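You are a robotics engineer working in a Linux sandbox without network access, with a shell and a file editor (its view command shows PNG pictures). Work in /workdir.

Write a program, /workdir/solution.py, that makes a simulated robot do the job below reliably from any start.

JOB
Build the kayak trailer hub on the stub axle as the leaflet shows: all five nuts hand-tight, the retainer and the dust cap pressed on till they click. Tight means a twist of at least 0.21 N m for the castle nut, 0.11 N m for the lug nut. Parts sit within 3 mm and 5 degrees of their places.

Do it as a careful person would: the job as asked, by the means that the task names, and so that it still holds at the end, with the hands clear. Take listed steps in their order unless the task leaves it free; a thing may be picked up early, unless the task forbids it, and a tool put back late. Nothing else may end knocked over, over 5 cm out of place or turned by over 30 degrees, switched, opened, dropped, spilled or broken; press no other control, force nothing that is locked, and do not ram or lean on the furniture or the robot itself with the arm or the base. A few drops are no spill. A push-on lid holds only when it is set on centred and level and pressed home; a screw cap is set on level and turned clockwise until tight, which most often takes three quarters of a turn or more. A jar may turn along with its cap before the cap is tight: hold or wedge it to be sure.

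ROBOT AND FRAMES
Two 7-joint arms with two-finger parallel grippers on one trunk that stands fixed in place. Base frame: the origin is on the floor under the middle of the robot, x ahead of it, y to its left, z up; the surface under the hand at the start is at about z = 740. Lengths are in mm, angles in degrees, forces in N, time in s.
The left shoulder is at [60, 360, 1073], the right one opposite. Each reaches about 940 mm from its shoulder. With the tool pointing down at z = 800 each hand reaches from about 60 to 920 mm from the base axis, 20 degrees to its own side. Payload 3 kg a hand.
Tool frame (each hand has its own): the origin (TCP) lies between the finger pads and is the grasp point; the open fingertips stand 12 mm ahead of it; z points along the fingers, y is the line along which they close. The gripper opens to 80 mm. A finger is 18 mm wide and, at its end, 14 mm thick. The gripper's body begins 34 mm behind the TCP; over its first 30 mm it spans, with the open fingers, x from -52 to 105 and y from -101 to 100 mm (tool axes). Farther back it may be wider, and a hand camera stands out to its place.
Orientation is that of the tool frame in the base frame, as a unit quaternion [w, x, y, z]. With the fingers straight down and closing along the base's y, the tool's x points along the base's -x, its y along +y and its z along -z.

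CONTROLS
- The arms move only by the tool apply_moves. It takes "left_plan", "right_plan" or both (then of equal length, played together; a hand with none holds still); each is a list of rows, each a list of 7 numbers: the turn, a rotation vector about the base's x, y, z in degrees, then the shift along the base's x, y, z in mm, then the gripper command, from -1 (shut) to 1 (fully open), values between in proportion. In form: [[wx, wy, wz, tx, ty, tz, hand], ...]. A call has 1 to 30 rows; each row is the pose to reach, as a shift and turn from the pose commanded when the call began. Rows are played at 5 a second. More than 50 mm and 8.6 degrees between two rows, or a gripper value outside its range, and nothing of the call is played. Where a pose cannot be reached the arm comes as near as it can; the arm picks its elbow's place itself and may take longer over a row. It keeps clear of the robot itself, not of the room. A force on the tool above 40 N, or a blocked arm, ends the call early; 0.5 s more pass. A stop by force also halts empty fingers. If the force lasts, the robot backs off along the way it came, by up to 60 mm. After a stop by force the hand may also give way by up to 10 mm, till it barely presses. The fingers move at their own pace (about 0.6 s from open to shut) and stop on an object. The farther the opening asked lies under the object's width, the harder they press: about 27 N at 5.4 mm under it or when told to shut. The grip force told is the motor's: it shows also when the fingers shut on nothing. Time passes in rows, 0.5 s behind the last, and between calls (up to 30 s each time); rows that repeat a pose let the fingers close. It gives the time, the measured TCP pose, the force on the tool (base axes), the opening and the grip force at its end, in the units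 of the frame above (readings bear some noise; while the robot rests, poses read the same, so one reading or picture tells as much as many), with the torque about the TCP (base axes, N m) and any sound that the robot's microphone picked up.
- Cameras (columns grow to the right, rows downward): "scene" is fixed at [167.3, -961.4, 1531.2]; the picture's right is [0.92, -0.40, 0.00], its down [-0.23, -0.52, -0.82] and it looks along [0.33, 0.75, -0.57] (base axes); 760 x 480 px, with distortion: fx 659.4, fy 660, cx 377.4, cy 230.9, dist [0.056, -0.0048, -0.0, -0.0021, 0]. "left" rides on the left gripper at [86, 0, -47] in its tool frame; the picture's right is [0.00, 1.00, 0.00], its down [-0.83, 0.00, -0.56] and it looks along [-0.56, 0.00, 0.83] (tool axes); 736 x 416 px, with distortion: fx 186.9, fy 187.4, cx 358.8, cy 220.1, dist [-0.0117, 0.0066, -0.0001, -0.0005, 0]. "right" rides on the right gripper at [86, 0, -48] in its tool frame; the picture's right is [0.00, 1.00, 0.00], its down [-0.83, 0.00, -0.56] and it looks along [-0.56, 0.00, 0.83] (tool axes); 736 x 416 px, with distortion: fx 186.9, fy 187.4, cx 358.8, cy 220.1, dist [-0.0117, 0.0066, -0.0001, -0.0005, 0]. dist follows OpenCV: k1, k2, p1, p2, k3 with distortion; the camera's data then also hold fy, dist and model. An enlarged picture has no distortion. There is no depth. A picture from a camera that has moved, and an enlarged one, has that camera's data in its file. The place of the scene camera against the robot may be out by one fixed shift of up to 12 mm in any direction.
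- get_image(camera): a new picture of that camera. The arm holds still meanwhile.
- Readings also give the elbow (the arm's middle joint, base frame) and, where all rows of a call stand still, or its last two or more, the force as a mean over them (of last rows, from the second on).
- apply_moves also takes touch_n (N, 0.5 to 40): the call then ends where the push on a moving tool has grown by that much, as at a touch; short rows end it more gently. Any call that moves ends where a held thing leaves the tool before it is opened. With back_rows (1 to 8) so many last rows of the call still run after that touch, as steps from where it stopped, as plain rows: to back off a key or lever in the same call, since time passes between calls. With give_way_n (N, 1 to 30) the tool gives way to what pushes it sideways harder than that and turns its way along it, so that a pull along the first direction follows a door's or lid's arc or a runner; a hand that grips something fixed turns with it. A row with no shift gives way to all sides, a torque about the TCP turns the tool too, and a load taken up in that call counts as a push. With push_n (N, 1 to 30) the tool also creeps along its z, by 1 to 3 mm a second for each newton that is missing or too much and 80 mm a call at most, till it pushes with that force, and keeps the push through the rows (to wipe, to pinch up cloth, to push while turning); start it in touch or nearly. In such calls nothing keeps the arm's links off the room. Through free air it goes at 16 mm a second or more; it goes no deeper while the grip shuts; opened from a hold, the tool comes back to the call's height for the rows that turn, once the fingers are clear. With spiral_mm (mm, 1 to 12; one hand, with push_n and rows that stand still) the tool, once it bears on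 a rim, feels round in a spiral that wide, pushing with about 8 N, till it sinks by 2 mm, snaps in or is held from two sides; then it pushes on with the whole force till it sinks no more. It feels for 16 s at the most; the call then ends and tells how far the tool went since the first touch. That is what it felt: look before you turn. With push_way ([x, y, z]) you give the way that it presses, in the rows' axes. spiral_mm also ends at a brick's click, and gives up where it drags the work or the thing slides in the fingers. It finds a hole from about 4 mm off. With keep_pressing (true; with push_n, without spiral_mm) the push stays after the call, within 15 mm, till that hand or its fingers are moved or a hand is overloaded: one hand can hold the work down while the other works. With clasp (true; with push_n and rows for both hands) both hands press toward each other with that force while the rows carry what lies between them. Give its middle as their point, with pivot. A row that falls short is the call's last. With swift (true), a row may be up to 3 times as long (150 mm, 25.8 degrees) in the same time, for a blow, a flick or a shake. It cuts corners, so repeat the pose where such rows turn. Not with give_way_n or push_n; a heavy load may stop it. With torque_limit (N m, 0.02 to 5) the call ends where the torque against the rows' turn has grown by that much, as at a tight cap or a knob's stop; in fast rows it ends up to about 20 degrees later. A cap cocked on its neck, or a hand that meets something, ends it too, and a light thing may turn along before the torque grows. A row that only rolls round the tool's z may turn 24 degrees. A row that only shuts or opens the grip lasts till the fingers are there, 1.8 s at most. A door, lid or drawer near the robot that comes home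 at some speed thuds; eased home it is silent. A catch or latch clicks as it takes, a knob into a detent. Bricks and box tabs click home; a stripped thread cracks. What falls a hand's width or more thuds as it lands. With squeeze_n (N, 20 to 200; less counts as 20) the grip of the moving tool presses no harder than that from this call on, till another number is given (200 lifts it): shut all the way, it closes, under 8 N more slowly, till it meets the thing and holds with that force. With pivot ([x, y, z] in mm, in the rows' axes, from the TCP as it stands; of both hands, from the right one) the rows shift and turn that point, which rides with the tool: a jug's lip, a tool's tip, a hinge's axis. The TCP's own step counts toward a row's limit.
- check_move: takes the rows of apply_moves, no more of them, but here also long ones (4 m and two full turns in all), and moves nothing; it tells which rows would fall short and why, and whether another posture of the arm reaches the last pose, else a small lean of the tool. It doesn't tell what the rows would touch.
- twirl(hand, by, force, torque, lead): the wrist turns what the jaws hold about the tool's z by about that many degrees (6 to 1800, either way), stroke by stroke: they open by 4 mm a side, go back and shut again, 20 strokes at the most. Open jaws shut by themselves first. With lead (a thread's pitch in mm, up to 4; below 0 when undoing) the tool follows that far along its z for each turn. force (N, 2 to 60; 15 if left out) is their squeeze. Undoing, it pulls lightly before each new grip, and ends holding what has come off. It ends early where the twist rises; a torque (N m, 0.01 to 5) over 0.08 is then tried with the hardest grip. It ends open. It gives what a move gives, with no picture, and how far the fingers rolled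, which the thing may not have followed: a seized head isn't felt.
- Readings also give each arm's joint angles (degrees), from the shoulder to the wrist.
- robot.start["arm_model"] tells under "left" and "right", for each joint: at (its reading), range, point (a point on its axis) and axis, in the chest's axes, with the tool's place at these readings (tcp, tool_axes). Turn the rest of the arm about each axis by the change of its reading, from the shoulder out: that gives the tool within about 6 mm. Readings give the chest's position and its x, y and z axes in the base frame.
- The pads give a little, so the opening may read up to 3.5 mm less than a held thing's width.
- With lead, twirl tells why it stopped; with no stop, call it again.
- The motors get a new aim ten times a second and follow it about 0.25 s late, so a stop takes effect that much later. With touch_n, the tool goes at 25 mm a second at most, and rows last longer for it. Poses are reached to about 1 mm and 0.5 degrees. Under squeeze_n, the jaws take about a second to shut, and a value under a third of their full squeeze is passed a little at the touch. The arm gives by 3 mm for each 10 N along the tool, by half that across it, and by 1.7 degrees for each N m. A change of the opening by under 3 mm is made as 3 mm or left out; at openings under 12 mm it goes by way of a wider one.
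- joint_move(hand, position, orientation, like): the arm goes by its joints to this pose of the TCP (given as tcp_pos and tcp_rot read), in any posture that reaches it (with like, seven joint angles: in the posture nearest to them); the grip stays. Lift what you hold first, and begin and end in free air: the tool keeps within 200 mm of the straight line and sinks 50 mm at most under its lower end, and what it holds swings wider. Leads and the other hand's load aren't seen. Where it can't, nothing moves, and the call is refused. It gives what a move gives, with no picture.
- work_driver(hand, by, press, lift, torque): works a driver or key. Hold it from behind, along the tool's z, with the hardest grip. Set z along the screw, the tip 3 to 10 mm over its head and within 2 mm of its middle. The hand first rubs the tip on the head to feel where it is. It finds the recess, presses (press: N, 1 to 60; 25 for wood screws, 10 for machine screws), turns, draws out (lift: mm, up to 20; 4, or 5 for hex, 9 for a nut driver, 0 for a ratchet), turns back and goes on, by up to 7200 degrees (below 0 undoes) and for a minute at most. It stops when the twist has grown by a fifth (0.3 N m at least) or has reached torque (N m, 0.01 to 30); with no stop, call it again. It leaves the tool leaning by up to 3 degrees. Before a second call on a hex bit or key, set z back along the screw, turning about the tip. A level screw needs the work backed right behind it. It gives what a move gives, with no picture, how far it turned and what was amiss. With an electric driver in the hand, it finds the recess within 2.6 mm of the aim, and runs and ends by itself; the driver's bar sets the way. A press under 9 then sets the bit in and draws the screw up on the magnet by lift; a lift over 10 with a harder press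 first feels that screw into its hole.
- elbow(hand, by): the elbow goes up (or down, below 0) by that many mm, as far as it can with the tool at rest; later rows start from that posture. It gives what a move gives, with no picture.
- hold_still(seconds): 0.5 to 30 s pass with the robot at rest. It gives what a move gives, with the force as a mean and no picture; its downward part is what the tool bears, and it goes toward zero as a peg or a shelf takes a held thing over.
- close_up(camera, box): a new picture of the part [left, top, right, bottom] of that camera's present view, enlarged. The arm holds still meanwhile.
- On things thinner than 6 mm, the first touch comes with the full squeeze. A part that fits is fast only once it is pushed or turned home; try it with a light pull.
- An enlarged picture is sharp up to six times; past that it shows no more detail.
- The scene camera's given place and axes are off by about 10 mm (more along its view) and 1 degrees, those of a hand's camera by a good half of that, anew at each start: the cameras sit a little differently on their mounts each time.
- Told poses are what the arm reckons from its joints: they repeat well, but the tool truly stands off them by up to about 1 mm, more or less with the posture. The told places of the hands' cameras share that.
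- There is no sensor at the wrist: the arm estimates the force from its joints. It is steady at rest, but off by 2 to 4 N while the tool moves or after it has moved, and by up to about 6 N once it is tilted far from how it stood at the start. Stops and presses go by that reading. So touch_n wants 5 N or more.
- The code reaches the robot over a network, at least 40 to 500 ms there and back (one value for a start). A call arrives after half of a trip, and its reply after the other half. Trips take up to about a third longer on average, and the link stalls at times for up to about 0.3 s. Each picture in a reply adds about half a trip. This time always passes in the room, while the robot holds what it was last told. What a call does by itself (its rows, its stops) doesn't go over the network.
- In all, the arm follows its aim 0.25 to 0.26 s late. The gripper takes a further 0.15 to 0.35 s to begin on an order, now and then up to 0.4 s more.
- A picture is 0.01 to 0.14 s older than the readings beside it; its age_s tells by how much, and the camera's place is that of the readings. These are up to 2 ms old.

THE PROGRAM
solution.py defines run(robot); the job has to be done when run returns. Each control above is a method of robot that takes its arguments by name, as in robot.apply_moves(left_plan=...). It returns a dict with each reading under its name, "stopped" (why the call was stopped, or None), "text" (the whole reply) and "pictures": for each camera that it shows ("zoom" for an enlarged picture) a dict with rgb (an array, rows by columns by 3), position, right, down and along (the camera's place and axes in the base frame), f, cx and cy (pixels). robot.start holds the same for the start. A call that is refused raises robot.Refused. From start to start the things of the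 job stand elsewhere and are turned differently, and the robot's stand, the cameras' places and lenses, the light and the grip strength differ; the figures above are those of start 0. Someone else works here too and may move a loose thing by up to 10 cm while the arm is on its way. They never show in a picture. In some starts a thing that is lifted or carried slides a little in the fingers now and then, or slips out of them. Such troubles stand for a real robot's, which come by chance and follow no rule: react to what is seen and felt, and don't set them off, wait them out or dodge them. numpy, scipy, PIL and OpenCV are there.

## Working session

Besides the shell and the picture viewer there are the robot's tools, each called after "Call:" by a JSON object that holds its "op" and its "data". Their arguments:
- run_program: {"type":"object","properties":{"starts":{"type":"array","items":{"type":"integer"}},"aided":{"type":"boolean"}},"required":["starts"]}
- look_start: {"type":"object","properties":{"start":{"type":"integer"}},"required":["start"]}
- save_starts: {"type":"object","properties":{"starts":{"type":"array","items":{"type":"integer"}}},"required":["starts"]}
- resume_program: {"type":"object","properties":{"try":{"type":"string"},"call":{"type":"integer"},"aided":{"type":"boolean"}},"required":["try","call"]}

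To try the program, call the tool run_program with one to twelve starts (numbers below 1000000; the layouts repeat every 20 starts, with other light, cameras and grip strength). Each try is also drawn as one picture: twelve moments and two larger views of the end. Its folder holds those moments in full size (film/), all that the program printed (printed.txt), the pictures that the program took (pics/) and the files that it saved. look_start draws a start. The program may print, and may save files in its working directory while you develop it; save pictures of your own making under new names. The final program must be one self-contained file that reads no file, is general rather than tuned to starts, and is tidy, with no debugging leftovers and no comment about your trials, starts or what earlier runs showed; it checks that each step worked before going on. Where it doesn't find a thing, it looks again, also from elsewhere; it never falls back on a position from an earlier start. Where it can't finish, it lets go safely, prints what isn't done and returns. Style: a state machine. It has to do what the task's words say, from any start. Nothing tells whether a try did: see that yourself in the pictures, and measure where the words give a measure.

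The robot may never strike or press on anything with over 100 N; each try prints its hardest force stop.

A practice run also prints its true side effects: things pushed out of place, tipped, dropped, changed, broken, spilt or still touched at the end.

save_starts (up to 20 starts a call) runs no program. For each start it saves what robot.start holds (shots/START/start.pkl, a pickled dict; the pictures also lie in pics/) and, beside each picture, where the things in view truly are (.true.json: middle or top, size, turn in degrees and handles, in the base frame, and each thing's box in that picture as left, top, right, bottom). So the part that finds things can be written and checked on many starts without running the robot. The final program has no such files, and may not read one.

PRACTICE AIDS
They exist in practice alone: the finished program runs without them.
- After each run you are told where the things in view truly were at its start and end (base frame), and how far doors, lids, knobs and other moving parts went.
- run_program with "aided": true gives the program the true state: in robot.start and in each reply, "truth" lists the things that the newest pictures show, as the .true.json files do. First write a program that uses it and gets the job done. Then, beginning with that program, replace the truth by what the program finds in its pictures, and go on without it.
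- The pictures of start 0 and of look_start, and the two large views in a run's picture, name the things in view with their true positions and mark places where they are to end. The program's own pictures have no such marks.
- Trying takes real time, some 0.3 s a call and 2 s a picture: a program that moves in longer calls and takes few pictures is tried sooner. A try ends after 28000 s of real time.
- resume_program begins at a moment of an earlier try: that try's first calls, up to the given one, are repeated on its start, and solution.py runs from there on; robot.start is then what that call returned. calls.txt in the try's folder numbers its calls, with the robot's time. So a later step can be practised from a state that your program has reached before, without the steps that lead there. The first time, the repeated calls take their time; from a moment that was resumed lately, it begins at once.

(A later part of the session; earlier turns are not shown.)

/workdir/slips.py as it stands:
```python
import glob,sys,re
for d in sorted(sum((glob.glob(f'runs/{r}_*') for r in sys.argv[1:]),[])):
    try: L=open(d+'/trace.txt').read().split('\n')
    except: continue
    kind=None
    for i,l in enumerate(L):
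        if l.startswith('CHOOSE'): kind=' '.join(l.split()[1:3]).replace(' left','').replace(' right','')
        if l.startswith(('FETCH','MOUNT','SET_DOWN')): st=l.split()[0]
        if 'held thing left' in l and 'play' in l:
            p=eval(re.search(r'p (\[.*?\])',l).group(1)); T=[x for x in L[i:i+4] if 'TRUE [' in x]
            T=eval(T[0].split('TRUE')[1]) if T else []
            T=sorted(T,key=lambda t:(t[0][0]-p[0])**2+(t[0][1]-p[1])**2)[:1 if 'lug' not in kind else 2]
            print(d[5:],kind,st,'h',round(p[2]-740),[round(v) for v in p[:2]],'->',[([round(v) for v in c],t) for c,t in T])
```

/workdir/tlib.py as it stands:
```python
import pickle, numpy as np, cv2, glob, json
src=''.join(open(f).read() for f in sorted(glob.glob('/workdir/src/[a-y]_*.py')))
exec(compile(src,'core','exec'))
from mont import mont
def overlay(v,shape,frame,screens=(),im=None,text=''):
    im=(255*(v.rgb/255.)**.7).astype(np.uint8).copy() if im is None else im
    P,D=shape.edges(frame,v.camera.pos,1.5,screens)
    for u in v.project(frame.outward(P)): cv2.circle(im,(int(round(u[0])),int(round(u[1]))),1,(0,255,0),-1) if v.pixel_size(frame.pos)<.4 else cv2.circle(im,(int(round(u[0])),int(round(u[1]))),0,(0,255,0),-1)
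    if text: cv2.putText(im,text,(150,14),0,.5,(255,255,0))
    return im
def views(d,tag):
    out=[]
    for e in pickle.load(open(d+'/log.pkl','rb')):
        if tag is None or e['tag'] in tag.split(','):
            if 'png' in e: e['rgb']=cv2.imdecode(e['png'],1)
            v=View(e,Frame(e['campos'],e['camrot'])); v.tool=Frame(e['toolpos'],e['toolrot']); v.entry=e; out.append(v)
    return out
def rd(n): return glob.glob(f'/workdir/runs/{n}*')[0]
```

Call:
{"op": "run_program", "data": {"starts": [25,26,29,31,17,34,36,37,38,39,40,41], "aided": true}}

```text
start 25: the program ran to its end; ended at 2141 s after 1205 calls; force stops 0; side effects: none; picture: runs/042_start25/film.png
truly, at the start (base frame, mm): grease seal middle [448.0, 0.0, 744.0], turned 110.0 degrees; taper bearing middle [573.0, 313.0, 748.0], turned -142.0 degrees; taper bearing middle [601.0, -142.0, 747.0], turned -114.0 degrees; alloy wheel hub middle [650.0, 172.0, 786.0], turned -135.0 degrees; spindle washer middle [715.0, -156.0, 760.0], turned -95.0 degrees; castle nut middle [744.0, -10.0, 749.0], turned -161.0 degrees; blue nut retainer middle [504.0, -272.0, 746.0], turned -34.0 degrees; lug nut middle [515.0, 99.0, 749.0], turned -53.0 degrees; lug nut middle [783.0, 357.0, 749.0], turned -141.0 degrees; lug nut middle [579.0, -336.0, 749.0], turned -166.0 degrees; lug nut middle [429.0, -66.0, 749.0], turned -158.0 degrees; dust cap middle [501.0, -153.0, 756.0], turned 56.0 degrees
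truly, at the end (base frame, mm): grease seal middle [600.0, 0.0, 776.0], turned 65.0 degrees; taper bearing middle [600.0, 0.0, 787.0], turned -126.0 degrees; taper bearing middle [600.0, 0.0, 843.0], turned 151.0 degrees; alloy wheel hub middle [600.0, 0.0, 817.0], turned -94.0 degrees; spindle washer middle [600.0, 0.0, 852.0], turned -152.0 degrees; castle nut middle [600.0, 0.0, 863.0], turned -172.0 degrees; blue nut retainer middle [600.0, 0.0, 868.0], turned -49.0 degrees; lug nut middle [633.0, -38.0, 857.0], turned 161.0 degrees; lug nut middle [566.0, 38.0, 857.0], turned 101.0 degrees; lug nut middle [562.0, -34.0, 857.0], turned -170.0 degrees; lug nut middle [638.0, 33.0, 857.0], turned 71.0 degrees; dust cap middle [600.0, 0.0, 868.0], turned 22.0 degrees
Setback: the left arm did not get there: stopped in row 6 (left hand): the held thing left the tool; the commanded pose is now the measured one
Setback: the lug nut is no longer where it was
The hub is built.
step 12 calls 1205 real 2664 cpu 43

start 26: the program ran to its end; ended at 2055 s after 1079 calls; force stops 0; side effects: none; picture: runs/042_start26/film.png
truly, at the start (base frame, mm): grease seal middle [470.0, -5.0, 744.0], turned 46.0 degrees; taper bearing middle [627.0, 169.0, 748.0], turned -109.0 degrees; taper bearing middle [564.0, -235.0, 747.0], turned -63.0 degrees; alloy wheel hub middle [593.0, 363.0, 786.0], turned -11.0 degrees; spindle washer middle [702.0, -181.0, 760.0], turned -65.0 degrees; castle nut middle [502.0, -133.0, 749.0], turned -100.0 degrees; blue nut retainer middle [682.0, -55.0, 746.0], turned -118.0 degrees; lug nut middle [760.0, -24.0, 749.0], turned -169.0 degrees; lug nut middle [497.0, 94.0, 749.0], turned 111.0 degrees; lug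 nut middle [526.0, -326.0, 749.0], turned 121.0 degrees; lug nut middle [500.0, -204.0, 749.0], turned -64.0 degrees; dust cap middle [702.0, -400.0, 756.0], turned 145.0 degrees; washer stand middle [702.0, -181.0, 752.0], turned -65.0 degrees
truly, at the end (base frame, mm): grease seal middle [600.0, -50.0, 776.0], turned 2.0 degrees; taper bearing middle [600.0, -50.0, 787.0], turned -93.0 degrees; taper bearing middle [600.0, -50.0, 843.0], turned -78.0 degrees; alloy wheel hub middle [601.0, -50.0, 817.0], turned -4.0 degrees; spindle washer middle [600.0, -49.0, 852.0], turned -74.0 degrees; castle nut middle [600.0, -50.0, 863.0], turned -174.0 degrees; blue nut retainer middle [600.0, -50.0, 868.0], turned -151.0 degrees; lug nut middle [567.0, -12.0, 857.0], turned -18.0 degrees; lug nut middle [634.0, -89.0, 857.0], turned -140.0 degrees; lug nut middle [639.0, -17.0, 857.0], turned -171.0 degrees; lug nut middle [562.0, -83.0, 857.0], turned -170.0 degrees; dust cap middle [600.0, -50.0, 870.0], turned 141.0 degrees
Setback: the fingers did not close on the retainer
The hub is built.
step 12 calls 1079 real 2610 cpu 41

start 29: the program ran to its end; ended at 2331 s after 1426 calls; force stops 0; side effects: none; picture: runs/042_start29/film.png
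truly, at the start (base frame, mm): grease seal middle [696.0, -72.0, 744.0], turned 23.0 degrees; taper bearing middle [510.0, 429.0, 748.0], turned 28.0 degrees; taper bearing middle [536.0, -65.0, 747.0], turned -90.0 degrees; alloy wheel hub middle [722.0, 248.0, 786.0], turned -66.0 degrees; spindle washer middle [779.0, -9.0, 760.0], turned -78.0 degrees; castle nut middle [796.0, -125.0, 749.0], turned 103.0 degrees; blue nut retainer middle [672.0, -264.0, 746.0], turned 11.0 degrees; lug nut middle [602.0, 423.0, 749.0], turned 128.0 degrees; lug nut middle [511.0, 152.0, 749.0], turned -11.0 degrees; lug nut middle [555.0, -259.0, 749.0], turned -70.0 degrees; lug nut middle [627.0, -170.0, 749.0], turned -59.0 degrees; dust cap middle [546.0, -154.0, 756.0], turned 103.0 degrees; leaflet middle [933.0, 126.0, 873.0], turned -91.0 degrees
truly, at the end (base frame, mm): grease seal middle [650.0, 50.0, 776.0], turned -38.0 degrees; taper bearing middle [650.0, 50.0, 787.0], turned 11.0 degrees; taper bearing middle [650.0, 50.0, 842.0], turned -132.0 degrees; alloy wheel hub middle [650.0, 50.0, 817.0], turned -100.0 degrees; spindle washer middle [650.0, 49.0, 852.0], turned -116.0 degrees; castle nut middle [650.0, 50.0, 863.0], turned 44.0 degrees; blue nut retainer middle [650.0, 50.0, 868.0], turned -11.0 degrees; lug nut middle [679.0, 8.0, 857.0], turned 95.0 degrees; lug nut middle [622.0, 92.0, 857.0], turned 155.0 degrees; lug nut middle [609.0, 21.0, 857.0], turned -115.0 degrees; lug nut middle [692.0, 79.0, 857.0], turned -116.0 degrees; dust cap middle [650.0, 50.0, 868.0], turned 152.0 degrees
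The hub is built.
step 12 calls 1426 real 2658 cpu 52

start 31: the program ran to its end; ended at 2211 s after 1188 calls; force stops 1, the hardest at 40 N; side effects: none; picture: runs/042_start31/film.png
truly, at the start (base frame, mm): grease seal middle [481.0, 32.0, 744.0], turned -149.0 degrees; taper bearing middle [446.0, 120.0, 748.0], turned -96.0 degrees; taper bearing middle [531.0, -190.0, 747.0], turned -89.0 degrees; alloy wheel hub middle [577.0, 262.0, 786.0], turned 78.0 degrees; spindle washer middle [662.0, -203.0, 760.0], turned -108.0 degrees; castle nut middle [562.0, -114.0, 749.0], turned -124.0 degrees; blue nut retainer middle [736.0, -89.0, 746.0], turned 84.0 degrees; lug nut middle [705.0, 17.0, 749.0], turned -23.0 degrees; lug nut middle [498.0, -48.0, 749.0], turned -160.0 degrees; lug nut middle [436.0, -324.0, 749.0], turned 168.0 degrees; lug nut middle [445.0, -118.0, 749.0], turned -173.0 degrees; dust cap middle [457.0, -213.0, 756.0], turned 71.0 degrees; washer stand middle [662.0, -203.0, 752.0], turned -108.0 degrees
truly, at the end (base frame, mm): grease seal middle [600.0, 0.0, 776.0], turned -104.0 degrees; taper bearing middle [601.0, 0.0, 787.0], turned -66.0 degrees; taper bearing middle [600.0, 0.0, 843.0], turned -106.0 degrees; alloy wheel hub middle [600.0, 0.0, 817.0], turned 91.0 degrees; spindle washer middle [601.0, 0.0, 852.0], turned -121.0 degrees; castle nut middle [600.0, 0.0, 863.0], turned 135.0 degrees; blue nut retainer middle [600.0, 0.0, 868.0], turned -49.0 degrees; lug nut middle [564.0, 35.0, 857.0], turned 106.0 degrees; lug nut middle [637.0, -36.0, 857.0], turned -135.0 degrees; lug nut middle [565.0, -37.0, 857.0], turned -104.0 degrees; lug nut middle [636.0, 36.0, 857.0], turned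 -104.0 degrees; dust cap middle [600.0, 0.0, 868.0], turned 57.0 degrees; washer stand middle [662.0, -203.0, 752.0], turned -108.0 degrees
The hub is built.
step 12 calls 1188 real 2693 cpu 41

start 17: the program ran to its end; ended at 1383 s after 938 calls; force stops 0; side effects: none; picture: runs/042_start17/film.png
truly, at the start (base frame, mm): grease seal middle [628.0, -147.0, 744.0], turned 34.0 degrees; taper bearing middle [480.0, 196.0, 748.0], turned -85.0 degrees; taper bearing middle [522.0, -111.0, 747.0], turned -83.0 degrees; alloy wheel hub middle [639.0, 142.0, 786.0], turned 59.0 degrees; spindle washer middle [719.0, -145.0, 760.0], turned -74.0 degrees; castle nut middle [529.0, -232.0, 749.0], turned -74.0 degrees; blue nut retainer middle [800.0, 25.0, 746.0], turned 84.0 degrees; lug nut middle [560.0, 341.0, 749.0], turned -40.0 degrees; lug nut middle [613.0, 367.0, 749.0], turned 74.0 degrees; lug nut middle [433.0, 8.0, 749.0], turned 159.0 degrees; lug nut middle [423.0, -262.0, 749.0], turned 155.0 degrees; dust cap middle [573.0, -317.0, 756.0], turned 142.0 degrees; washer stand middle [719.0, -145.0, 752.0], turned -74.0 degrees
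truly, at the end (base frame, mm): grease seal middle [600.0, 0.0, 776.0], turned 16.0 degrees; taper bearing middle [600.0, 0.0, 787.0], turned -72.0 degrees; taper bearing middle [600.0, 0.0, 843.0], turned -118.0 degrees; alloy wheel hub middle [600.0, 0.0, 817.0], turned 85.0 degrees; spindle washer middle [600.0, 0.0, 852.0], turned -139.0 degrees; castle nut middle [600.0, 0.0, 863.0], turned -115.0 degrees; blue nut retainer middle [600.0, 0.0, 868.0], turned 51.0 degrees; lug nut middle [560.0, 341.0, 749.0], turned -40.0 degrees; lug nut middle [613.0, 367.0, 749.0], turned 74.0 degrees; lug nut middle [433.0, 8.0, 749.0], turned 159.0 degrees; lug nut middle [561.0, -33.0, 857.0], turned -110.0 degrees; dust cap middle [573.0, -317.0, 756.0], turned 142.0 degrees
Setback: the fingers did not close on the retainer
Setback: the right arm did not get there: stopped in row 3 (right hand): the held thing left the tool; the commanded pose is now the measured one
Setback: the right arm did not get there: stopped in row 22 (right hand): the held thing left the tool; the commanded pose is now the measured one
Setback: the right arm did not get there: stopped in row 3 (right hand): the held thing left the tool; the commanded pose is now the measured one
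Not done: lug nut, lug nut, lug nut, dust cap.
step 8 calls 938 real 1435 cpu 46

start 34: the program ran to its end; ended at 2435 s after 1620 calls; force stops 0; side effects: none; picture: runs/042_start34/film.png
truly, at the start (base frame, mm): grease seal middle [454.0, 334.0, 744.0], turned -127.0 degrees; taper bearing middle [512.0, 190.0, 748.0], turned -125.0 degrees; taper bearing middle [485.0, -182.0, 747.0], turned -74.0 degrees; alloy wheel hub middle [702.0, 201.0, 786.0], turned -3.0 degrees; spindle washer middle [723.0, -83.0, 760.0], turned -93.0 degrees; castle nut middle [531.0, 94.0, 749.0], turned -94.0 degrees; blue nut retainer middle [655.0, -214.0, 746.0], turned -66.0 degrees; lug nut middle [735.0, 93.0, 749.0], turned 7.0 degrees; lug nut middle [788.0, 310.0, 749.0], turned 21.0 degrees; lug nut middle [709.0, -159.0, 749.0], turned -3.0 degrees; lug nut middle [573.0, -172.0, 749.0], turned 41.0 degrees; dust cap middle [444.0, -92.0, 756.0], turned 131.0 degrees; washer stand middle [723.0, -83.0, 752.0], turned -93.0 degrees
truly, at the end (base frame, mm): grease seal middle [600.0, 0.0, 776.0], turned -128.0 degrees; taper bearing middle [600.0, 0.0, 787.0], turned -107.0 degrees; taper bearing middle [600.0, 0.0, 843.0], turned -113.0 degrees; alloy wheel hub middle [600.0, 0.0, 817.0], turned 5.0 degrees; spindle washer middle [600.0, 0.0, 852.0], turned 165.0 degrees; castle nut middle [600.0, 0.0, 863.0], turned -49.0 degrees; blue nut retainer middle [600.0, 0.0, 868.0], turned -90.0 degrees; lug nut middle [639.0, -32.0, 857.0], turned 110.0 degrees; lug nut middle [561.0, 33.0, 857.0], turned 111.0 degrees; lug nut middle [568.0, -39.0, 857.0], turned -100.0 degrees; lug nut middle [633.0, 39.0, 857.0], turned -100.0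 degrees; dust cap middle [600.0, 0.0, 870.0], turned 106.0 degrees
Setback: the retainer is no longer where it was
Setback: the left arm did not get there: stopped in row 5 (left hand): the held thing left the tool; the commanded pose is now the measured one
The hub is built.
step 12 calls 1620 real 2880 cpu 56

start 36: the program ran to its end; ended at 1986 s after 1089 calls; force stops 0; side effects: none; picture: runs/042_start36/film.png
truly, at the start (base frame, mm): grease seal middle [604.0, 104.0, 744.0], turned 111.0 degrees; taper bearing middle [524.0, 225.0, 748.0], turned -96.0 degrees; taper bearing middle [490.0, -69.0, 747.0], turned -92.0 degrees; alloy wheel hub middle [692.0, 302.0, 786.0], turned -26.0 degrees; spindle washer middle [678.0, -160.0, 760.0], turned -100.0 degrees; castle nut middle [714.0, 71.0, 749.0], turned 82.0 degrees; blue nut retainer middle [438.0, -367.0, 746.0], turned -97.0 degrees; lug nut middle [722.0, 143.0, 749.0], turned -149.0 degrees; lug nut middle [420.0, 242.0, 749.0], turned -125.0 degrees; lug nut middle [678.0, -86.0, 749.0], turned 100.0 degrees; lug nut middle [556.0, -203.0, 749.0], turned -3.0 degrees; dust cap middle [484.0, -261.0, 756.0], turned 9.0 degrees; washer stand middle [678.0, -160.0, 752.0], turned -100.0 degrees
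truly, at the end (base frame, mm): grease seal middle [600.0, 0.0, 776.0], turned 174.0 degrees; taper bearing middle [600.0, 0.0, 787.0], turned -89.0 degrees; taper bearing middle [600.0, 0.0, 843.0], turned -118.0 degrees; alloy wheel hub middle [600.0, 0.0, 817.0], turned 1.0 degrees; spindle washer middle [600.0, -1.0, 852.0], turned -115.0 degrees; castle nut middle [600.0, 0.0, 863.0], turned -169.0 degrees; blue nut retainer middle [600.0, 0.0, 868.0], turned -96.0 degrees; lug nut middle [637.0, -35.0, 857.0], turned 164.0 degrees; lug nut middle [564.0, 36.0, 857.0], turned 106.0 degrees; lug nut middle [636.0, 36.0, 857.0], turned -164.0 degrees; lug nut middle [565.0, -36.0, 857.0], turned -165.0 degrees; dust cap middle [600.0, 0.0, 868.0], turned -5.0 degrees
The hub is built.
step 12 calls 1089 real 2504 cpu 37

start 37: the program ran to its end; ended at 2606 s after 1286 calls; force stops 0; side effects: none; picture: runs/042_start37/film.png
truly, at the start (base frame, mm): grease seal middle [628.0, -147.0, 744.0], turned 34.0 degrees; taper bearing middle [480.0, 196.0, 748.0], turned -85.0 degrees; taper bearing middle [522.0, -111.0, 747.0], turned -83.0 degrees; alloy wheel hub middle [639.0, 142.0, 786.0], turned 59.0 degrees; spindle washer middle [719.0, -145.0, 760.0], turned -74.0 degrees; castle nut middle [529.0, -232.0, 749.0], turned -74.0 degrees; blue nut retainer middle [800.0, 25.0, 746.0], turned 84.0 degrees; lug nut middle [560.0, 341.0, 749.0], turned -40.0 degrees; lug nut middle [613.0, 367.0, 749.0], turned 74.0 degrees; lug nut middle [433.0, 8.0, 749.0], turned 159.0 degrees; lug nut middle [423.0, -262.0, 749.0], turned 155.0 degrees; dust cap middle [573.0, -317.0, 756.0], turned 142.0 degrees; washer stand middle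 [719.0, -145.0, 752.0], turned -74.0 degrees
truly, at the end (base frame, mm): grease seal middle [600.0, 0.0, 776.0], turned 19.0 degrees; taper bearing middle [600.0, 0.0, 787.0], turned -67.0 degrees; taper bearing middle [600.0, 0.0, 843.0], turned -164.0 degrees; alloy wheel hub middle [600.0, 0.0, 817.0], turned 89.0 degrees; spindle washer middle [599.0, 0.0, 852.0], turned -122.0 degrees; castle nut middle [600.0, 0.0, 863.0], turned -107.0 degrees; blue nut retainer middle [600.0, 0.0, 868.0], turned 115.0 degrees; lug nut middle [564.0, 36.0, 857.0], turned 104.0 degrees; lug nut middle [635.0, -36.0, 857.0], turned 165.0 degrees; lug nut middle [636.0, 35.0, 857.0], turned -106.0 degrees; lug nut middle [564.0, -36.0, 857.0], turned 135.0 degrees; dust cap middle [600.0, 0.0, 870.0], turned 142.0 degrees
Setback: the fingers met something beside the outer bearing
Setback: the right arm did not get there: stopped in row 18 (right hand): the held thing left the tool; the commanded pose is now the measured one
Setback: the right arm did not get there: stopped in row 6 (right hand): the held thing left the tool; the commanded pose is now the measured one
Setback: the left arm did not get there: stopped in row 22 (left hand): the held thing left the tool; the commanded pose is now the measured one
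The hub is built.
step 12 calls 1286 real 3093 cpu 44

start 38: the program ran to its end; ended at 1752 s after 1093 calls; force stops 0; side effects: none; picture: runs/042_start38/film.png
truly, at the start (base frame, mm): grease seal middle [409.0, -67.0, 744.0], turned -1.0 degrees; taper bearing middle [530.0, 297.0, 748.0], turned -49.0 degrees; taper bearing middle [443.0, -190.0, 747.0], turned -115.0 degrees; alloy wheel hub middle [657.0, -85.0, 786.0], turned 76.0 degrees; spindle washer middle [678.0, -241.0, 760.0], turned -95.0 degrees; castle nut middle [740.0, -353.0, 749.0], turned 29.0 degrees; blue nut retainer middle [524.0, -465.0, 746.0], turned 102.0 degrees; lug nut middle [430.0, 227.0, 749.0], turned -58.0 degrees; lug nut middle [587.0, 122.0, 749.0], turned -79.0 degrees; lug nut middle [514.0, -334.0, 749.0], turned -137.0 degrees; lug nut middle [447.0, 14.0, 749.0], turned -141.0 degrees; dust cap middle [436.0, -325.0, 756.0], turned -98.0 degrees
truly, at the end (base frame, mm): grease seal middle [550.0, -100.0, 776.0], turned -46.0 degrees; taper bearing middle [550.0, -100.0, 787.0], turned -37.0 degrees; taper bearing middle [550.0, -100.0, 843.0], turned -150.0 degrees; alloy wheel hub middle [549.0, -100.0, 817.0], turned -92.0 degrees; spindle washer middle [550.0, -100.0, 852.0], turned -111.0 degrees; castle nut middle [550.0, -100.0, 863.0], turned 13.0 degrees; blue nut retainer middle [550.0, -100.0, 868.0], turned 119.0 degrees; lug nut middle [512.0, -134.0, 857.0], turned 74.0 degrees; lug nut middle [515.0, -62.0, 857.0], turned 163.0 degrees; lug nut middle [587.0, -65.0, 857.0], turned 178.0 degrees; lug nut middle [584.0, -137.0, 857.0], turned 163.0 degrees; dust cap middle [550.0, -99.0, 870.0], turned -103.0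 degrees; washer stand middle [678.0, -241.0, 752.0], turned -95.0 degrees
Setback: the right arm did not get there: stopped in row 7 (right hand): the held thing left the tool; the commanded pose is now the measured one
The hub is built.
step 12 calls 1093 real 2314 cpu 44

start 39: the program ran to its end; ended at 1947 s after 1157 calls; force stops 0; side effects: none; picture: runs/042_start39/film.png
truly, at the start (base frame, mm): grease seal middle [512.0, -20.0, 744.0], turned 131.0 degrees; taper bearing middle [628.0, 399.0, 748.0], turned -78.0 degrees; taper bearing middle [591.0, -116.0, 747.0], turned -100.0 degrees; alloy wheel hub middle [766.0, 466.0, 786.0], turned -81.0 degrees; spindle washer middle [764.0, -39.0, 760.0], turned -72.0 degrees; castle nut middle [776.0, 128.0, 749.0], turned -132.0 degrees; blue nut retainer middle [625.0, -207.0, 746.0], turned 17.0 degrees; lug nut middle [520.0, 461.0, 749.0], turned -63.0 degrees; lug nut middle [554.0, 301.0, 749.0], turned 118.0 degrees; lug nut middle [609.0, 28.0, 749.0], turned 147.0 degrees; lug nut middle [587.0, -53.0, 749.0], turned 75.0 degrees; dust cap middle [713.0, -140.0, 756.0], turned -150.0 degrees
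truly, at the end (base frame, mm): grease seal middle [650.0, 100.0, 776.0], turned 100.0 degrees; taper bearing middle [650.0, 100.0, 787.0], turned -82.0 degrees; taper bearing middle [650.0, 100.0, 842.0], turned -68.0 degrees; alloy wheel hub middle [650.0, 100.0, 817.0], turned -98.0 degrees; spindle washer middle [650.0, 100.0, 852.0], turned -113.0 degrees; castle nut middle [650.0, 100.0, 863.0], turned -28.0 degrees; blue nut retainer middle [650.0, 100.0, 868.0], turned -4.0 degrees; lug nut middle [619.0, 141.0, 857.0], turned 98.0 degrees; lug nut middle [690.0, 131.0, 857.0], turned 127.0 degrees; lug nut middle [680.0, 60.0, 857.0], turned -99.0 degrees; lug nut middle [609.0, 70.0, 857.0], turned -173.0 degrees; dust cap middle [650.0, 100.0, 868.0], turned -82.0 degrees
Setback: the left arm did not get there: stopped in row 5 (left hand): the held thing left the tool; the commanded pose is now the measured one
The hub is built.
step 12 calls 1157 real 2433 cpu 39

start 40: the program ran to its end; ended at 2387 s after 1379 calls; force stops 0; side effects: none; picture: runs/042_start40/film.png
truly, at the start (base frame, mm): grease seal middle [546.0, 26.0, 744.0], turned 7.0 degrees; taper bearing middle [715.0, 290.0, 748.0], turned 172.0 degrees; taper bearing middle [516.0, -139.0, 747.0], turned -81.0 degrees; alloy wheel hub middle [727.0, 133.0, 786.0], turned -176.0 degrees; spindle washer middle [788.0, -14.0, 760.0], turned -75.0 degrees; castle nut middle [607.0, -115.0, 749.0], turned 156.0 degrees; blue nut retainer middle [568.0, -327.0, 746.0], turned -53.0 degrees; lug nut middle [545.0, 162.0, 749.0], turned -27.0 degrees; lug nut middle [650.0, 409.0, 749.0], turned -144.0 degrees; lug nut middle [566.0, -249.0, 749.0],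 turned 76.0 degrees; lug nut middle [645.0, -244.0, 749.0], turned -25.0 degrees; dust cap middle [461.0, 14.0, 756.0], turned 127.0 degrees; washer stand middle [788.0, -14.0, 752.0], turned -75.0 degrees; leaflet middle [946.0, 18.0, 873.0], turned -90.0 degrees
truly, at the end (base frame, mm): grease seal middle [650.0, 0.0, 776.0], turned 34.0 degrees; taper bearing middle [650.0, 0.0, 787.0], turned -143.0 degrees; taper bearing middle [650.0, 0.0, 843.0], turned -118.0 degrees; alloy wheel hub middle [650.0, 0.0, 817.0], turned -179.0 degrees; spindle washer middle [650.0, 0.0, 852.0], turned -155.0 degrees; castle nut middle [650.0, 0.0, 863.0], turned 57.0 degrees; blue nut retainer middle [650.0, 0.0, 868.0], turned -50.0 degrees; lug nut middle [613.0, 35.0, 857.0], turned 106.0 degrees; lug nut middle [685.0, 37.0, 857.0], turned 136.0 degrees; lug nut middle [615.0, -37.0, 857.0], turned -164.0 degrees; lug nut middle [687.0, -35.0, 857.0], turned 107.0 degrees; dust cap middle [650.0, 0.0, 868.0], turned 173.0 degrees
Setback: the left arm did not get there: stopped in row 4 (left hand): the held thing left the tool; the commanded pose is now the measured one
Setback: the right arm did not get there: stopped in row 6 (right hand): the held thing left the tool; the commanded pose is now the measured one
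Setback: the right arm did not get there: stopped in row 3 (right hand): the held thing left the tool; the commanded pose is now the measured one
Setback: the left arm did not get there: stopped in row 13 (left hand): the held thing left the tool; the commanded pose is now the measured one
Setback: the right arm did not get there: stopped in row 13 (right hand): the held thing left the tool; the commanded pose is now the measured one
Setback: the left arm did not get there: stopped in row 3 (left hand): the held thing left the tool; the commanded pose is now the measured one
Setback: the left arm did not get there: stopped in row 10 (left hand): the held thing left the tool; the commanded pose is now the measured one
The hub is built.
step 12 calls 1379 real 2890 cpu 49

start 41: the program ran to its end; ended at 2544 s after 1707 calls; force stops 0; side effects: none; picture: runs/042_start41/film.png
truly, at the start (base frame, mm): grease seal middle [517.0, 176.0, 744.0], turned 32.0 degrees; taper bearing middle [430.0, 101.0, 748.0], turned -106.0 degrees; taper bearing middle [469.0, -12.0, 747.0], turned -93.0 degrees; alloy wheel hub middle [655.0, 140.0, 786.0], turned 77.0 degrees; spindle washer middle [709.0, -76.0, 760.0], turned -104.0 degrees; castle nut middle [546.0, -262.0, 749.0], turned 75.0 degrees; blue nut retainer middle [630.0, -360.0, 746.0], turned -144.0 degrees; lug nut middle [474.0, 341.0, 749.0], turned 123.0 degrees; lug nut middle [704.0, 263.0, 749.0], turned -83.0 degrees; lug nut middle [455.0, -192.0, 749.0], turned 62.0 degrees; lug nut middle [513.0, -162.0, 749.0], turned 24.0 degrees; dust cap middle [732.0, -247.0, 756.0], turned 42.0 degrees; washer stand middle [709.0, -76.0, 752.0], turned -104.0 degrees
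truly, at the end (base frame, mm): grease seal middle [600.0, 50.0, 776.0], turned 47.0 degrees; taper bearing middle [600.0, 50.0, 787.0], turned -75.0 degrees; taper bearing middle [600.0, 50.0, 843.0], turned -65.0 degrees; alloy wheel hub middle [600.0, 50.0, 817.0], turned -178.0 degrees; spindle washer middle [600.0, 51.0, 852.0], turned -103.0 degrees; castle nut middle [600.0, 50.0, 863.0], turned 69.0 degrees; blue nut retainer middle [600.0, 50.0, 868.0], turned 59.0 degrees; lug nut middle [563.0, 85.0, 857.0], turned 108.0 degrees; lug nut middle [634.0, 87.0, 857.0], turned 76.0 degrees; lug nut middle [565.0, 13.0, 857.0], turned -165.0 degrees; lug nut middle [637.0, 16.0, 857.0], turned -14.0 degrees; dust cap middle [600.0, 50.0, 868.0], turned 29.0 degrees
Setback: the right arm did not get there: stopped in row 7 (right hand): the held thing left the tool; the commanded pose is now the measured one
Setback: the right arm did not get there: stopped in row 8 (right hand): the held thing left the tool; the commanded pose is now the measured one
Setback: the right arm did not get there: stopped in row 3 (right hand): the held thing left the tool; the commanded pose is now the measured one
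Setback: the right arm did not get there: stopped in row 9 (right hand): the held thing left the tool; the commanded pose is now the measured one
Setback: the retainer is no longer where it was
Setback: the left arm did not get there: stopped in row 3 (left hand): the held thing left the tool; the commanded pose is now the measured one
Setback: the right arm did not get there: stopped in row 3 (right hand): the held thing left the tool; the commanded pose is now the measured one
The hub is built.
step 12 calls 1707 real 2821 cpu 68
```

```bash
cd /workdir; python3 slips.py 042; tail -60 runs/042_start17/trace.txt | cut -c1-220
```

```text
042_start17 lug nut FETCH h 39 [414, -258] -> [([424, -263, 750], 90), ([433, 8, 749], 90)]
042_start17 lug nut SET_DOWN h 51 [527, -228] -> [([525, -215, 750], 90), ([600, 0, 863], 0)]
042_start17 lug nut FETCH h 39 [449, -207] -> [([439, -212, 750], 90), ([433, 8, 749], 90)]
042_start25 inner bearing MOUNT h 57 [540, 208] -> [([551, 245, 748], 0)]
042_start34 lug nut SET_DOWN h 36 [674, 142] -> [([717, 96, 750], 90), ([632, 40, 857], 0)]
042_start37 lug nut SET_DOWN h 108 [492, -84] -> [([504, -54, 750], 90), ([600, 0, 863], 0)]
042_start37 lug nut MOUNT h 103 [530, -111] -> [([520, -134, 755], 0), ([504, -54, 750], 90)]
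042_start37 lug nut MOUNT h 135 [707, 31] -> [([755, 47, 750], 90), ([636, 36, 857], 0)]
042_start38 outer bearing MOUNT h 82 [431, -72] -> [([424, -85, 747], 180)]
042_start39 lug nut SET_DOWN h 39 [650, 360] -> [([648, 379, 750], 90), ([618, 140, 857], 0)]
042_start40 grease seal MOUNT h 127 [572, 20] -> [([556, 23, 744], 0)]
042_start40 outer bearing MOUNT h 96 [551, -102] -> [([546, -110, 747], 180)]
042_start40 lug nut FETCH h 36 [566, -249] -> [([553, -248, 750], 90), ([645, -244, 749], 90)]
042_start40 lug nut SET_DOWN h 52 [584, 392] -> [([589, 411, 750], 90), ([545, 162, 749], 90)]
042_start40 lug nut SET_DOWN h 52 [683, -293] -> [([692, -302, 750], 90), ([553, -248, 750], 90)]
042_start40 lug nut FETCH h 39 [539, 207] -> [([534, 210, 750], 90), ([589, 411, 750], 90)]
042_start40 lug nut MOUNT h 51 [514, 86] -> [([496, 102, 755], 0), ([615, -37, 857], 0)]
042_start41 outer bearing MOUNT h 137 [505, 59] -> [([469, -12, 769], 180)]
042_start41 retainer MOUNT h 36 [617, -184] -> [([623, -255, 746], 0)]
042_start41 retainer FETCH h 36 [624, -255] -> [([624, -256, 746], 0)]
042_start41 retainer MOUNT h 106 [613, -107] -> [([635, -148, 746], 0)]
042_start41 lug nut FETCH h 36 [710, 421] -> [([717, 425, 750], 90), ([704, 263, 749], 90)]
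042_start41 lug nut FETCH h 45 [588, -152] -> [([588, -152, 755], 0), ([566, 13, 857], 0)]
FETCH call 790 t 1164.8 lug nut
   fit 118 pick lug nut [614.86 376.44 750.4 ] tilt 89.9 yaw -55.4 score 0.77
CHOOSE lug nut left [616. 377. 757.  74.  50.   0.] cost 3.2 put [614. 271. 768.  -9. -33.   0.] cpu 0.3 [ -2.  26.   2. 126.  -2.  27. -15.]
FETCH call 797 t 1175.0 lug nut
   fit 119 pick lug nut [608.74 353.27 750.69] tilt 90.1 yaw -60.4 score 0.74
CHOOSE lug nut left [611. 362. 754. -16.   0.   0.] cost 1.1 put [680. 360. 755. -45.   0.   0.] cpu 0.4 [-15.  40.   0. 104.  44.  73.  32.]
FETCH call 804 t 1185.1 lug nut
   fit 120 pick lug nut [614.82 376.48 750.44] tilt 89.9 yaw -60.7 score 0.79
CHOOSE lug nut left [616. 377. 757.  74.  50.   0.] cost 3.2 put [614. 271. 768.  -9. -33.   0.] cpu 0.4 [ -2.  26.   2. 126.  -2.  28. -14.]
FETCH call 811 t 1195.0 lug nut
   fit 121 pick lug nut [608.64 353.45 750.71] tilt 90.1 yaw -64.2 score 0.77
CHOOSE lug nut left [611. 362. 754. -16.   0.   0.] cost 1.1 put [680. 360. 755. -45.   0.   0.] cpu 0.4 [-15.  40.   1. 104.  43.  73.  33.]
FETCH call 818 t 1205.2 lug nut
   fit 122 pick lug nut [614.66 376.22 750.69] tilt 89.9 yaw -61.1 score 0.77
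CHOOSE lug nut left [616. 377. 757.  74.  50.   0.] cost 3.2 put [614. 271. 768.  -9. -33.   0.] cpu 0.4 [ -2.  26.   2. 126.  -2.  28. -14.]
FETCH call 825 t 1215.4 lug nut
   fit 123 pick lug nut [608.73 353.29 750.77] tilt 90.1 yaw -63.4 score 0.75
CHOOSE lug nut left [611. 362. 754. -16.   0.   0.] cost 1.1 put [680. 360. 755. -45.   0.   0.] cpu 0.4 [-14.  40.  -1. 104.  44.  74.  32.]
FETCH call 832 t 1225.8 lug nut
   fit 124 pick lug nut [614.88 376.65 750.7 ] tilt 89.9 yaw -61.4 score 0.79
CHOOSE lug nut left [616. 378. 757.  74.  50.   0.] cost 3.2 put [614. 271. 768.  -9. -33.   0.] cpu 0.4 [ -1.  26.   1. 126.  -1.  27. -16.]
FETCH call 839 t 1235.8 lug nut
   fit 125 pick lug nut [608.73 353.33 750.66] tilt 90.1 yaw -63.7 score 0.78
CHOOSE lug nut left [611. 362. 754. -16.   0.   0.] cost 1.1 put [680. 360. 755. -45.   0.   0.] cpu 0.4 [-14.  40.  -0. 104.  44.  73.  32.]
FETCH call 846 t 1246.0 lug nut
   fit 126 pick lug nut [615.01 376.25 750.54] tilt 89.9 yaw -63.3 score 0.77
CHOOSE lug nut left [616. 377. 757.  74.  50.   0.] cost 3.2 put [614. 271. 768.  -9. -33.   0.] cpu 0.3 [ -2.  26.   1. 127.  -2.  27. -15.]
FETCH call 853 t 1256.0 lug nut
   fit 127 pick lug nut [608.75 353.47 750.57] tilt 90.2 yaw -66.0 score 0.80
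CHOOSE lug nut left [611. 362. 754. -16.   0.   0.] cost 1.1 put [680. 360. 755. -45.   0.   0.] cpu 0.4 [-14.  40.   0. 104.  44.  73.  32.]
FETCH call 860 t 1266.3 lug nut
   fit 128 pick lug nut [614.72 376.34 750.42] tilt 89.8 yaw -64.7 score 0.79
CHOOSE lug nut left [616. 377. 757.  74.  50.   0.] cost 3.2 put [614. 271. 768.  -9. -33.   0.] cpu 0.3 [ -2.  26.   2. 127.  -2.  27. -15.]
FETCH call 867 t 1276.5 lug nut
   fit 129 pick lug nut [608.54 353.32 750.56] tilt 90.2 yaw -64.6 score 0.77
CHOOSE lug nut left [611. 362. 754. -16.   0.   0.] cost 1.1 put [680. 360. 755. -45.   0.   0.] cpu 0.4 [-14.  40.   0. 104.  43.  73.  32.]
FETCH call 874 t 1286.6 lug nut
   fit 130 pick lug nut [614.64 376.34 750.59] tilt 89.8 yaw -65.9 score 0.77
CHOOSE lug nut left [616. 377. 757.  74.  50.   0.] cost 3.2 put [614. 271. 768.  -9. -33.   0.] cpu 0.3 [ -2.  26.   2. 126.  -2.  27. -14.]
FETCH call 881 t 1296.6 lug nut
   fit 131 pick lug nut [608.57 353.29 750.56] tilt 90.2 yaw -66.4 score 0.73
CHOOSE lug nut left [611. 362. 754. -16.   0.   0.] cost 1.1 put [680. 360. 755. -45.   0.   0.] cpu 0.4 [-15.  40.   0. 104.  43.  73.  33.]
FETCH call 888 t 1306.5 lug nut
   fit 132 pick lug nut [614.81 376.32 750.46] tilt 89.8 yaw -65.1 score 0.80
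CHOOSE lug nut left [616. 377. 757.  74.  50.   0.] cost 3.2 put [614. 271. 768.  -9. -33.   0.] cpu 0.3 [ -2.  26.   2. 127.  -2.  27. -14.]
FETCH call 895 t 1316.7 lug nut
   fit 133 pick lug nut [608.59 353.35 750.66] tilt 90.2 yaw -66.5 score 0.79
CHOOSE lug nut left [611. 362. 754. -16.   0.   0.] cost 1.1 put [680. 360. 755. -45.   0.   0.] cpu 0.4 [-15.  40.   1. 104.  43.  73.  32.]
FETCH call 902 t 1327.0 lug nut
   fit 134 pick lug nut [614.65 376.55 750.41] tilt 89.8 yaw -65.3 score 0.76
CHOOSE lug nut left [616. 377. 757.  74.  50.   0.] cost 3.2 put [614. 271. 768.  -9. -33.   0.] cpu 0.3 [ -2.  26.   2. 126.  -2.  27. -14.]
FETCH call 909 t 1337.2 lug nut
   fit 135 pick lug nut [608.66 353.32 750.75] tilt 90.2 yaw -67.2 score 0.77
CHOOSE lug nut left [611. 362. 754. -16.   0.   0.] cost 1.1 put [680. 360. 755. -45.   0.   0.] cpu 0.4 [-15.  40.   1. 104.  43.  73.  32.]
FETCH call 916 t 1347.3 lug nut
   fit 136 pick lug nut [614.75 376.42 750.48] tilt 89.8 yaw -66.9 score 0.78
CHOOSE lug nut left [616. 377. 757.  74.  50.   0.] cost 3.2 put [614. 271. 768.  -9. -33.   0.] cpu 0.3 [ -2.  26.   2. 126.  -2.  27. -14.]
FETCH call 923 t 1357.2 lug nut
   fit 137 pick lug nut [608.6  353.38 750.46] tilt 90.2 yaw -68.6 score 0.77
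FINISH call 928 t 1367.7 lug nut
```

```bash
cd /workdir; cat tr.sh; ./tr.sh 042_start17 "did not close on the retainer" 8 3 | cut -c1-220; echo; ./tr.sh 042_start26 "did not close on the retainer" 8 3 | cut -c1-220; echo; ./tr.sh 042_start37 "met something" 8 3 | cut -c1-260; echo; grep -n "40 N\|force on the" runs/042_start31/trace.txt | cut -c1-300
```

```text
#!/bin/bash
# tr.sh RUN PATTERN BEFORE AFTER
grep -v "^   step t\|^   item" /workdir/runs/$1/trace.txt | sed 's/stopped in row [0-9]* ([a-z]* hand): //; s/the force on the tool changed.*/TOUCH/; s/the torque grew.*/TORQUE/' | grep -B${3:-10} -A${4:-3} -m${5:-1} "$2" | cut -c1-175
SECURE call 188 t 252.1 inner bearing
   fit 52 inspect inner bearing [600.7    0.94 840.5 ] tilt 3.1 yaw 0.5 score 0.75
   inspect inner bearing high 60.07 off [-0.02  0.39]
      TRUE grease seal [600.0, 0.0, 780.0] yaw 19.0 tilt 8 [772.0, 788.0]
      TRUE taper bearing [600.0, 0.0, 847.0] yaw -70.0 tilt 3 [838.0, 856.0]
CHOOSE retainer left [800.  27. 755. -45. -15.   0.] cost 5.1 put [768. 300. 755.  -5. -15.   0.] cpu 1.1 [ 34.  26.   0. 104.   0.  50.  34.]
FETCH call 193 t 254.9 hub
   fit 53 pick retainer [800.69  25.83 740.1 ] tilt 0.0 yaw 0.0 score 0.82
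   SETBACK the fingers did not close on the retainer
      TRUE [([639.0, 142.0, 786.0], 0)]
RECOVER call 203 t 270.1 hub
SEARCH call 209 t 278.1 hub

   fit 51 inspect inner bearing [600.29 -49.88 839.47] tilt 1.0 yaw 4.8 score 0.84
   inspect inner bearing high 59.03 off [-0.04  0.27]
      TRUE grease seal [600.0, -50.0, 779.0] yaw 1.0 tilt 4 [773.0, 785.0]
      TRUE taper bearing [600.0, -50.0, 846.0] yaw -94.0 tilt 0 [839.0, 854.0]
   cannot follow right [array([684., -56., 855., 180., -15.,   0.]), array([684., -56., 810., 180., -15.,   0.])]
CHOOSE retainer right [683. -57. 754. 165. -10.   0.] cost 3.1 put [ 679. -300.  755.    6.  -10.    0.] cpu 0.8 [-19.  -3.   1. 120.   0.  62. -17.]
FETCH call 197 t 315.0 hub
   fit 52 pick retainer [681.86 -55.11 740.27] tilt 0.0 yaw 0.0 score 0.86
   SETBACK the fingers did not close on the retainer
      TRUE [([593.0, 363.0, 786.0], 0)]
RECOVER call 208 t 335.8 hub
SEARCH call 214 t 345.7 hub

      TRUE grease seal [600.0, 0.0, 777.0] yaw 18.0 tilt 9 [768.0, 787.0]
      TRUE taper bearing [600.0, 0.0, 793.0] yaw -69.0 tilt 1 [785.0, 801.0]
      TRUE alloy wheel hub [600.0, 0.0, 823.0] yaw 90.0 tilt 1 [775.0, 870.0]
   play t 410.2 p [600.7, -0.1, 875.7] yaw -0.2 F [-0.4, 0.7, 0.7] T [-0.07, -0.13, -0.04] gap 44.3  TOUCH
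CHOOSE outer bearing right [ 523. -112.  762.   30.    0.    0.] cost 1.5 put None cpu 0.1 [-14.  -4.   1. 122.   0.  62. -13.]
FETCH call 245 t 438.0 outer bearing
   fit 54 pick outer bearing [ 522.13 -110.82  740.47] tilt 0.1 yaw 0.0 score 0.78
   play t 451.7 p [521.7, -110.8, 767.1] yaw 29.9 F [0.2, 0.4, 1.5] T [-0.14, 0.09, -0.05] gap 59.1  TOUCH
   SETBACK the fingers met something beside the outer bearing
      TRUE [([601.0, 0.0, 788.0], 0), ([569.0, -130.0, 747.0], 180)]
RECOVER call 253 t 451.7 outer bearing
SEARCH call 259 t 462.7 outer bearing

48:   play t 296.9 p [600.3, -0.5, 855.6] yaw -0.2 F [-0.4, -0.6, -0.9] T [0.08, -0.03, 0.0] gap 45.3  stopped in row 11 (left hand): the force on the tool changed by as much as was asked; the commanded pose now lies on the row's line, as far along as t
49:   play t 300.9 p [600.1, -0.7, 852.4] yaw -0.6 F [-0.2, 0.3, -1.0] T [0.02, -0.03, -0.17] gap 45.3  stopped in row 1 (left hand): the force on the tool changed by as much as was asked; the commanded pose now lies on the row's line, as far along as th
66:   play t 359.4 p [599.4, -0.1, 910.3] yaw -2.1 F [-1.1, -0.4, -4.9] T [0.13, -0.08, -0.07] gap 58.2  stopped in row 14 (left hand): the force on the tool changed by as much as was asked; the commanded pose now lies on the row's line, as far along as t
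74:   play t 381.4 p [600.2, -0.2, 874.1] yaw -0.0 F [-0.9, -1.2, 1.3] T [-0.06, -0.09, 0.02] gap 44.4  stopped in row 4 (left hand): the force on the tool changed by as much as was asked; the commanded pose now lies on the row's line, as far along as th
75:   play t 396.0 p [600.2, 0.6, 869.8] yaw 7.5 F [-1.4, 0.1, 0.8] T [0.08, -0.03, -0.06] gap 44.1  stopped in row 3 (left hand): the force on the tool passed its limit at 40 N (the readings are from after the stop); the commanded pose is now the mea
133:   play t 569.3 p [600.4, -0.3, 878.9] yaw 2.1 F [0.4, -1.4, 0.5] T [0.2, -0.03, 0.21] gap 29.7  stopped in row 7 (right hand): the force on the tool changed by as much as was asked; the commanded pose now lies on the row's line, as far along as t
179:   play t 735.4 p [600.2, -0.4, 877.6] yaw 2.6 F [0.4, -1.5, 2.5] T [0.23, 0.01, 0.17] gap 40.2  stopped in row 6 (right hand): the force on the tool changed by as much as was asked; the commanded pose now lies on the row's line, as far along as t
192:   play t 751.1 p [600.8, -0.2, 887.6] yaw 2.1 F [0.3, -1.0, 1.5] T [0.09, 0.03, 0.12] gap 23.1  stopped in row 4 (right hand): the force on the tool changed by as much as was asked; the commanded pose now lies on the row's line, as far along as t
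232:   play t 887.1 p [563.8, 33.0, 885.1] yaw -42.3 F [-0.8, -1.1, -0.3] T [0.15, -0.13, -0.09] gap 18.6  stopped in row 3 (left hand): the force on the tool changed by as much as was asked; the commanded pose now lies on the row's line, as far along as th
233:   play t 891.2 p [563.5, 33.0, 884.6] yaw -42.3 F [-0.7, -1.3, 0.0] T [-0.01, -0.02, 0.13] gap 18.6  stopped in row 4 (left hand): the force on the tool changed by as much as was asked; the commanded pose now lies on the row's line, as far along as th
234:   play t 895.2 p [564.1, 32.7, 884.3] yaw -42.8 F [-0.7, -1.2, -1.0] T [0.17, -0.02, 0.03] gap 18.6  stopped in row 4 (left hand): the force on the tool changed by as much as was asked; the commanded pose now lies on the row's line, as far along as th
235:   play t 899.8 p [563.1, 33.5, 872.3] yaw -42.8 F [-1.1, -1.2, 0.9] T [0.22, -0.06, 0.05] gap 18.6  stopped in row 6 (left hand): the force on the tool changed by as much as was asked; the commanded pose now lies on the row's line, as far along as th
296:   play t 1248.5 p [566.4, -36.6, 885.0] yaw 47.8 F [-1.0, -0.6, 0.3] T [0.14, -0.17, 0.0] gap 18.6  stopped in row 3 (right hand): the force on the tool changed by as much as was asked; the commanded pose now lies on the row's line, as far along as t
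297:   play t 1252.5 p [568.1, -36.3, 885.8] yaw 47.8 F [-1.1, -1.6, 0.5] T [0.21, -0.11, 0.05] gap 18.6  stopped in row 4 (right hand): the force on the tool changed by as much as was asked; the commanded pose now lies on the row's line, as far along as t
298:   play t 1256.5 p [568.0, -35.7, 885.6] yaw 47.8 F [-1.4, -0.3, 0.8] T [0.07, -0.31, 0.09] gap 18.6  stopped in row 4 (right hand): the force on the tool changed by as much as was asked; the commanded pose now lies on the row's line, as far along as t
299:   play t 1260.6 p [567.1, -35.9, 884.4] yaw 47.8 F [0.6, -1.5, 0.0] T [0.32, -0.06, 0.03] gap 18.6  stopped in row 4 (right hand): the force on the tool changed by as much as was asked; the commanded pose now lies on the row's line, as far along as t
300:   play t 1265.2 p [566.4, -36.7, 872.6] yaw 47.3 F [0.4, -1.7, 0.8] T [0.2, -0.1, -0.01] gap 18.6  stopped in row 6 (right hand): the force on the tool changed by as much as was asked; the commanded pose now lies on the row's line, as far along as t
347:   play t 1526.4 p [680.1, -360.1, 753.9] yaw -45.3 F [-0.8, -1.1, 1.9] T [0.26, -0.19, 0.09] gap 21.0  stopped in row 3 (right hand): the force on the tool changed by as much as was asked; the commanded pose now lies on the row's line, as far along as t
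368:   play t 1616.0 p [637.0, 37.7, 884.8] yaw 47.1 F [0.1, -0.2, 0.4] T [0.03, -0.18, -0.09] gap 18.6  stopped in row 3 (right hand): the force on the tool changed by as much as was asked; the commanded pose now lies on the row's line, as far along as t
369:   play t 1620.2 p [636.1, 37.2, 883.9] yaw 47.1 F [-0.8, -1.7, 2.3] T [0.23, -0.21, 0.12] gap 18.6  stopped in row 4 (right hand): the force on the tool changed by as much as was asked; the commanded pose now lies on the row's line, as far along as t
370:   play t 1624.2 p [636.1, 37.3, 883.5] yaw 47.1 F [0.3, 0.0, -0.2] T [0.03, -0.08, -0.17] gap 18.6  stopped in row 4 (right hand): the force on the tool changed by as much as was asked; the commanded pose now lies on the row's line, as far along as t
371:   play t 1628.8 p [635.7, 37.2, 871.7] yaw 47.0 F [-3.3, -3.1, 1.6] T [0.01, -0.15, 0.08] gap 18.6  stopped in row 6 (right hand): the force on the tool changed by as much as was asked; the commanded pose now lies on the row's line, as far along as t
419:   play t 1935.2 p [636.9, -35.8, 872.9] yaw -45.2 F [-0.3, -1.8, -0.2] T [0.15, 0.01, -0.03] gap 18.6  stopped in row 5 (left hand): the force on the tool changed by as much as was asked; the commanded pose now lies on the row's line, as far along as th
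451:   play t 2165.1 p [600.4, -0.1, 878.1] yaw 0.3 F [0.0, -0.4, 0.0] T [0.1, -0.21, -0.03] gap 48.0  stopped in row 8 (right hand): the force on the tool changed by as much as was asked; the commanded pose now lies on the row's line, as far along as t
464:   play t 2180.4 p [600.6, -0.1, 898.3] yaw 0.8 F [1.6, -2.2, 2.3] T [0.24, 0.1, 0.07] gap 0.0  stopped in row 4 (right hand): the force on the tool changed by as much as was asked; the commanded pose now lies on the row's line, as far along as t
```

```bash
cd /workdir; cat shw.py; python3 shw.py 042_start17 118,119,120,121 2 1 raw
```

```text
import sys,glob,pickle,cv2,numpy as np
from tlib import *
d=sorted(glob.glob('/workdir/runs/*'))[-1] if sys.argv[1]=='last' else glob.glob(f'/workdir/runs/{sys.argv[1]}*')[0]
sel=sys.argv[2].split(','); ims=[]
K={k.name:k for k in (*LEAFLET,AXLE)}; K['Shape']=AXLE_TIP
for v in views(d,None):
    e=v.entry
    if e['tag'] in sel or str(e['n']) in sel:
        im=(255*(v.rgb/255.)**.7).astype(np.uint8).copy(); txt=''
        if e['fits'] and len(sys.argv)<=5:
            n,p,r,s=max(e['fits'],key=lambda f:f[3]); txt='%s %.2f'%(n,s)
            if n in K: overlay(v,K[n],Frame(p,r),im=im)
        c=0 if e['tag']=='study' and v.f<400 else 130
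        im=np.ascontiguousarray(im[::-1,::-1][:,c:im.shape[1]-c]); cv2.putText(im,'%d %s %s'%(e['n'],e['tag'],txt),(3,16),0,.55,(255,255,0),1); ims.append(im)
print(len(ims)); mont(ims,'/tmp/m.png',int(sys.argv[3]) if len(sys.argv)>3 else 3,None,float(sys.argv[4]) if len(sys.argv)>4 else 1)
4
```

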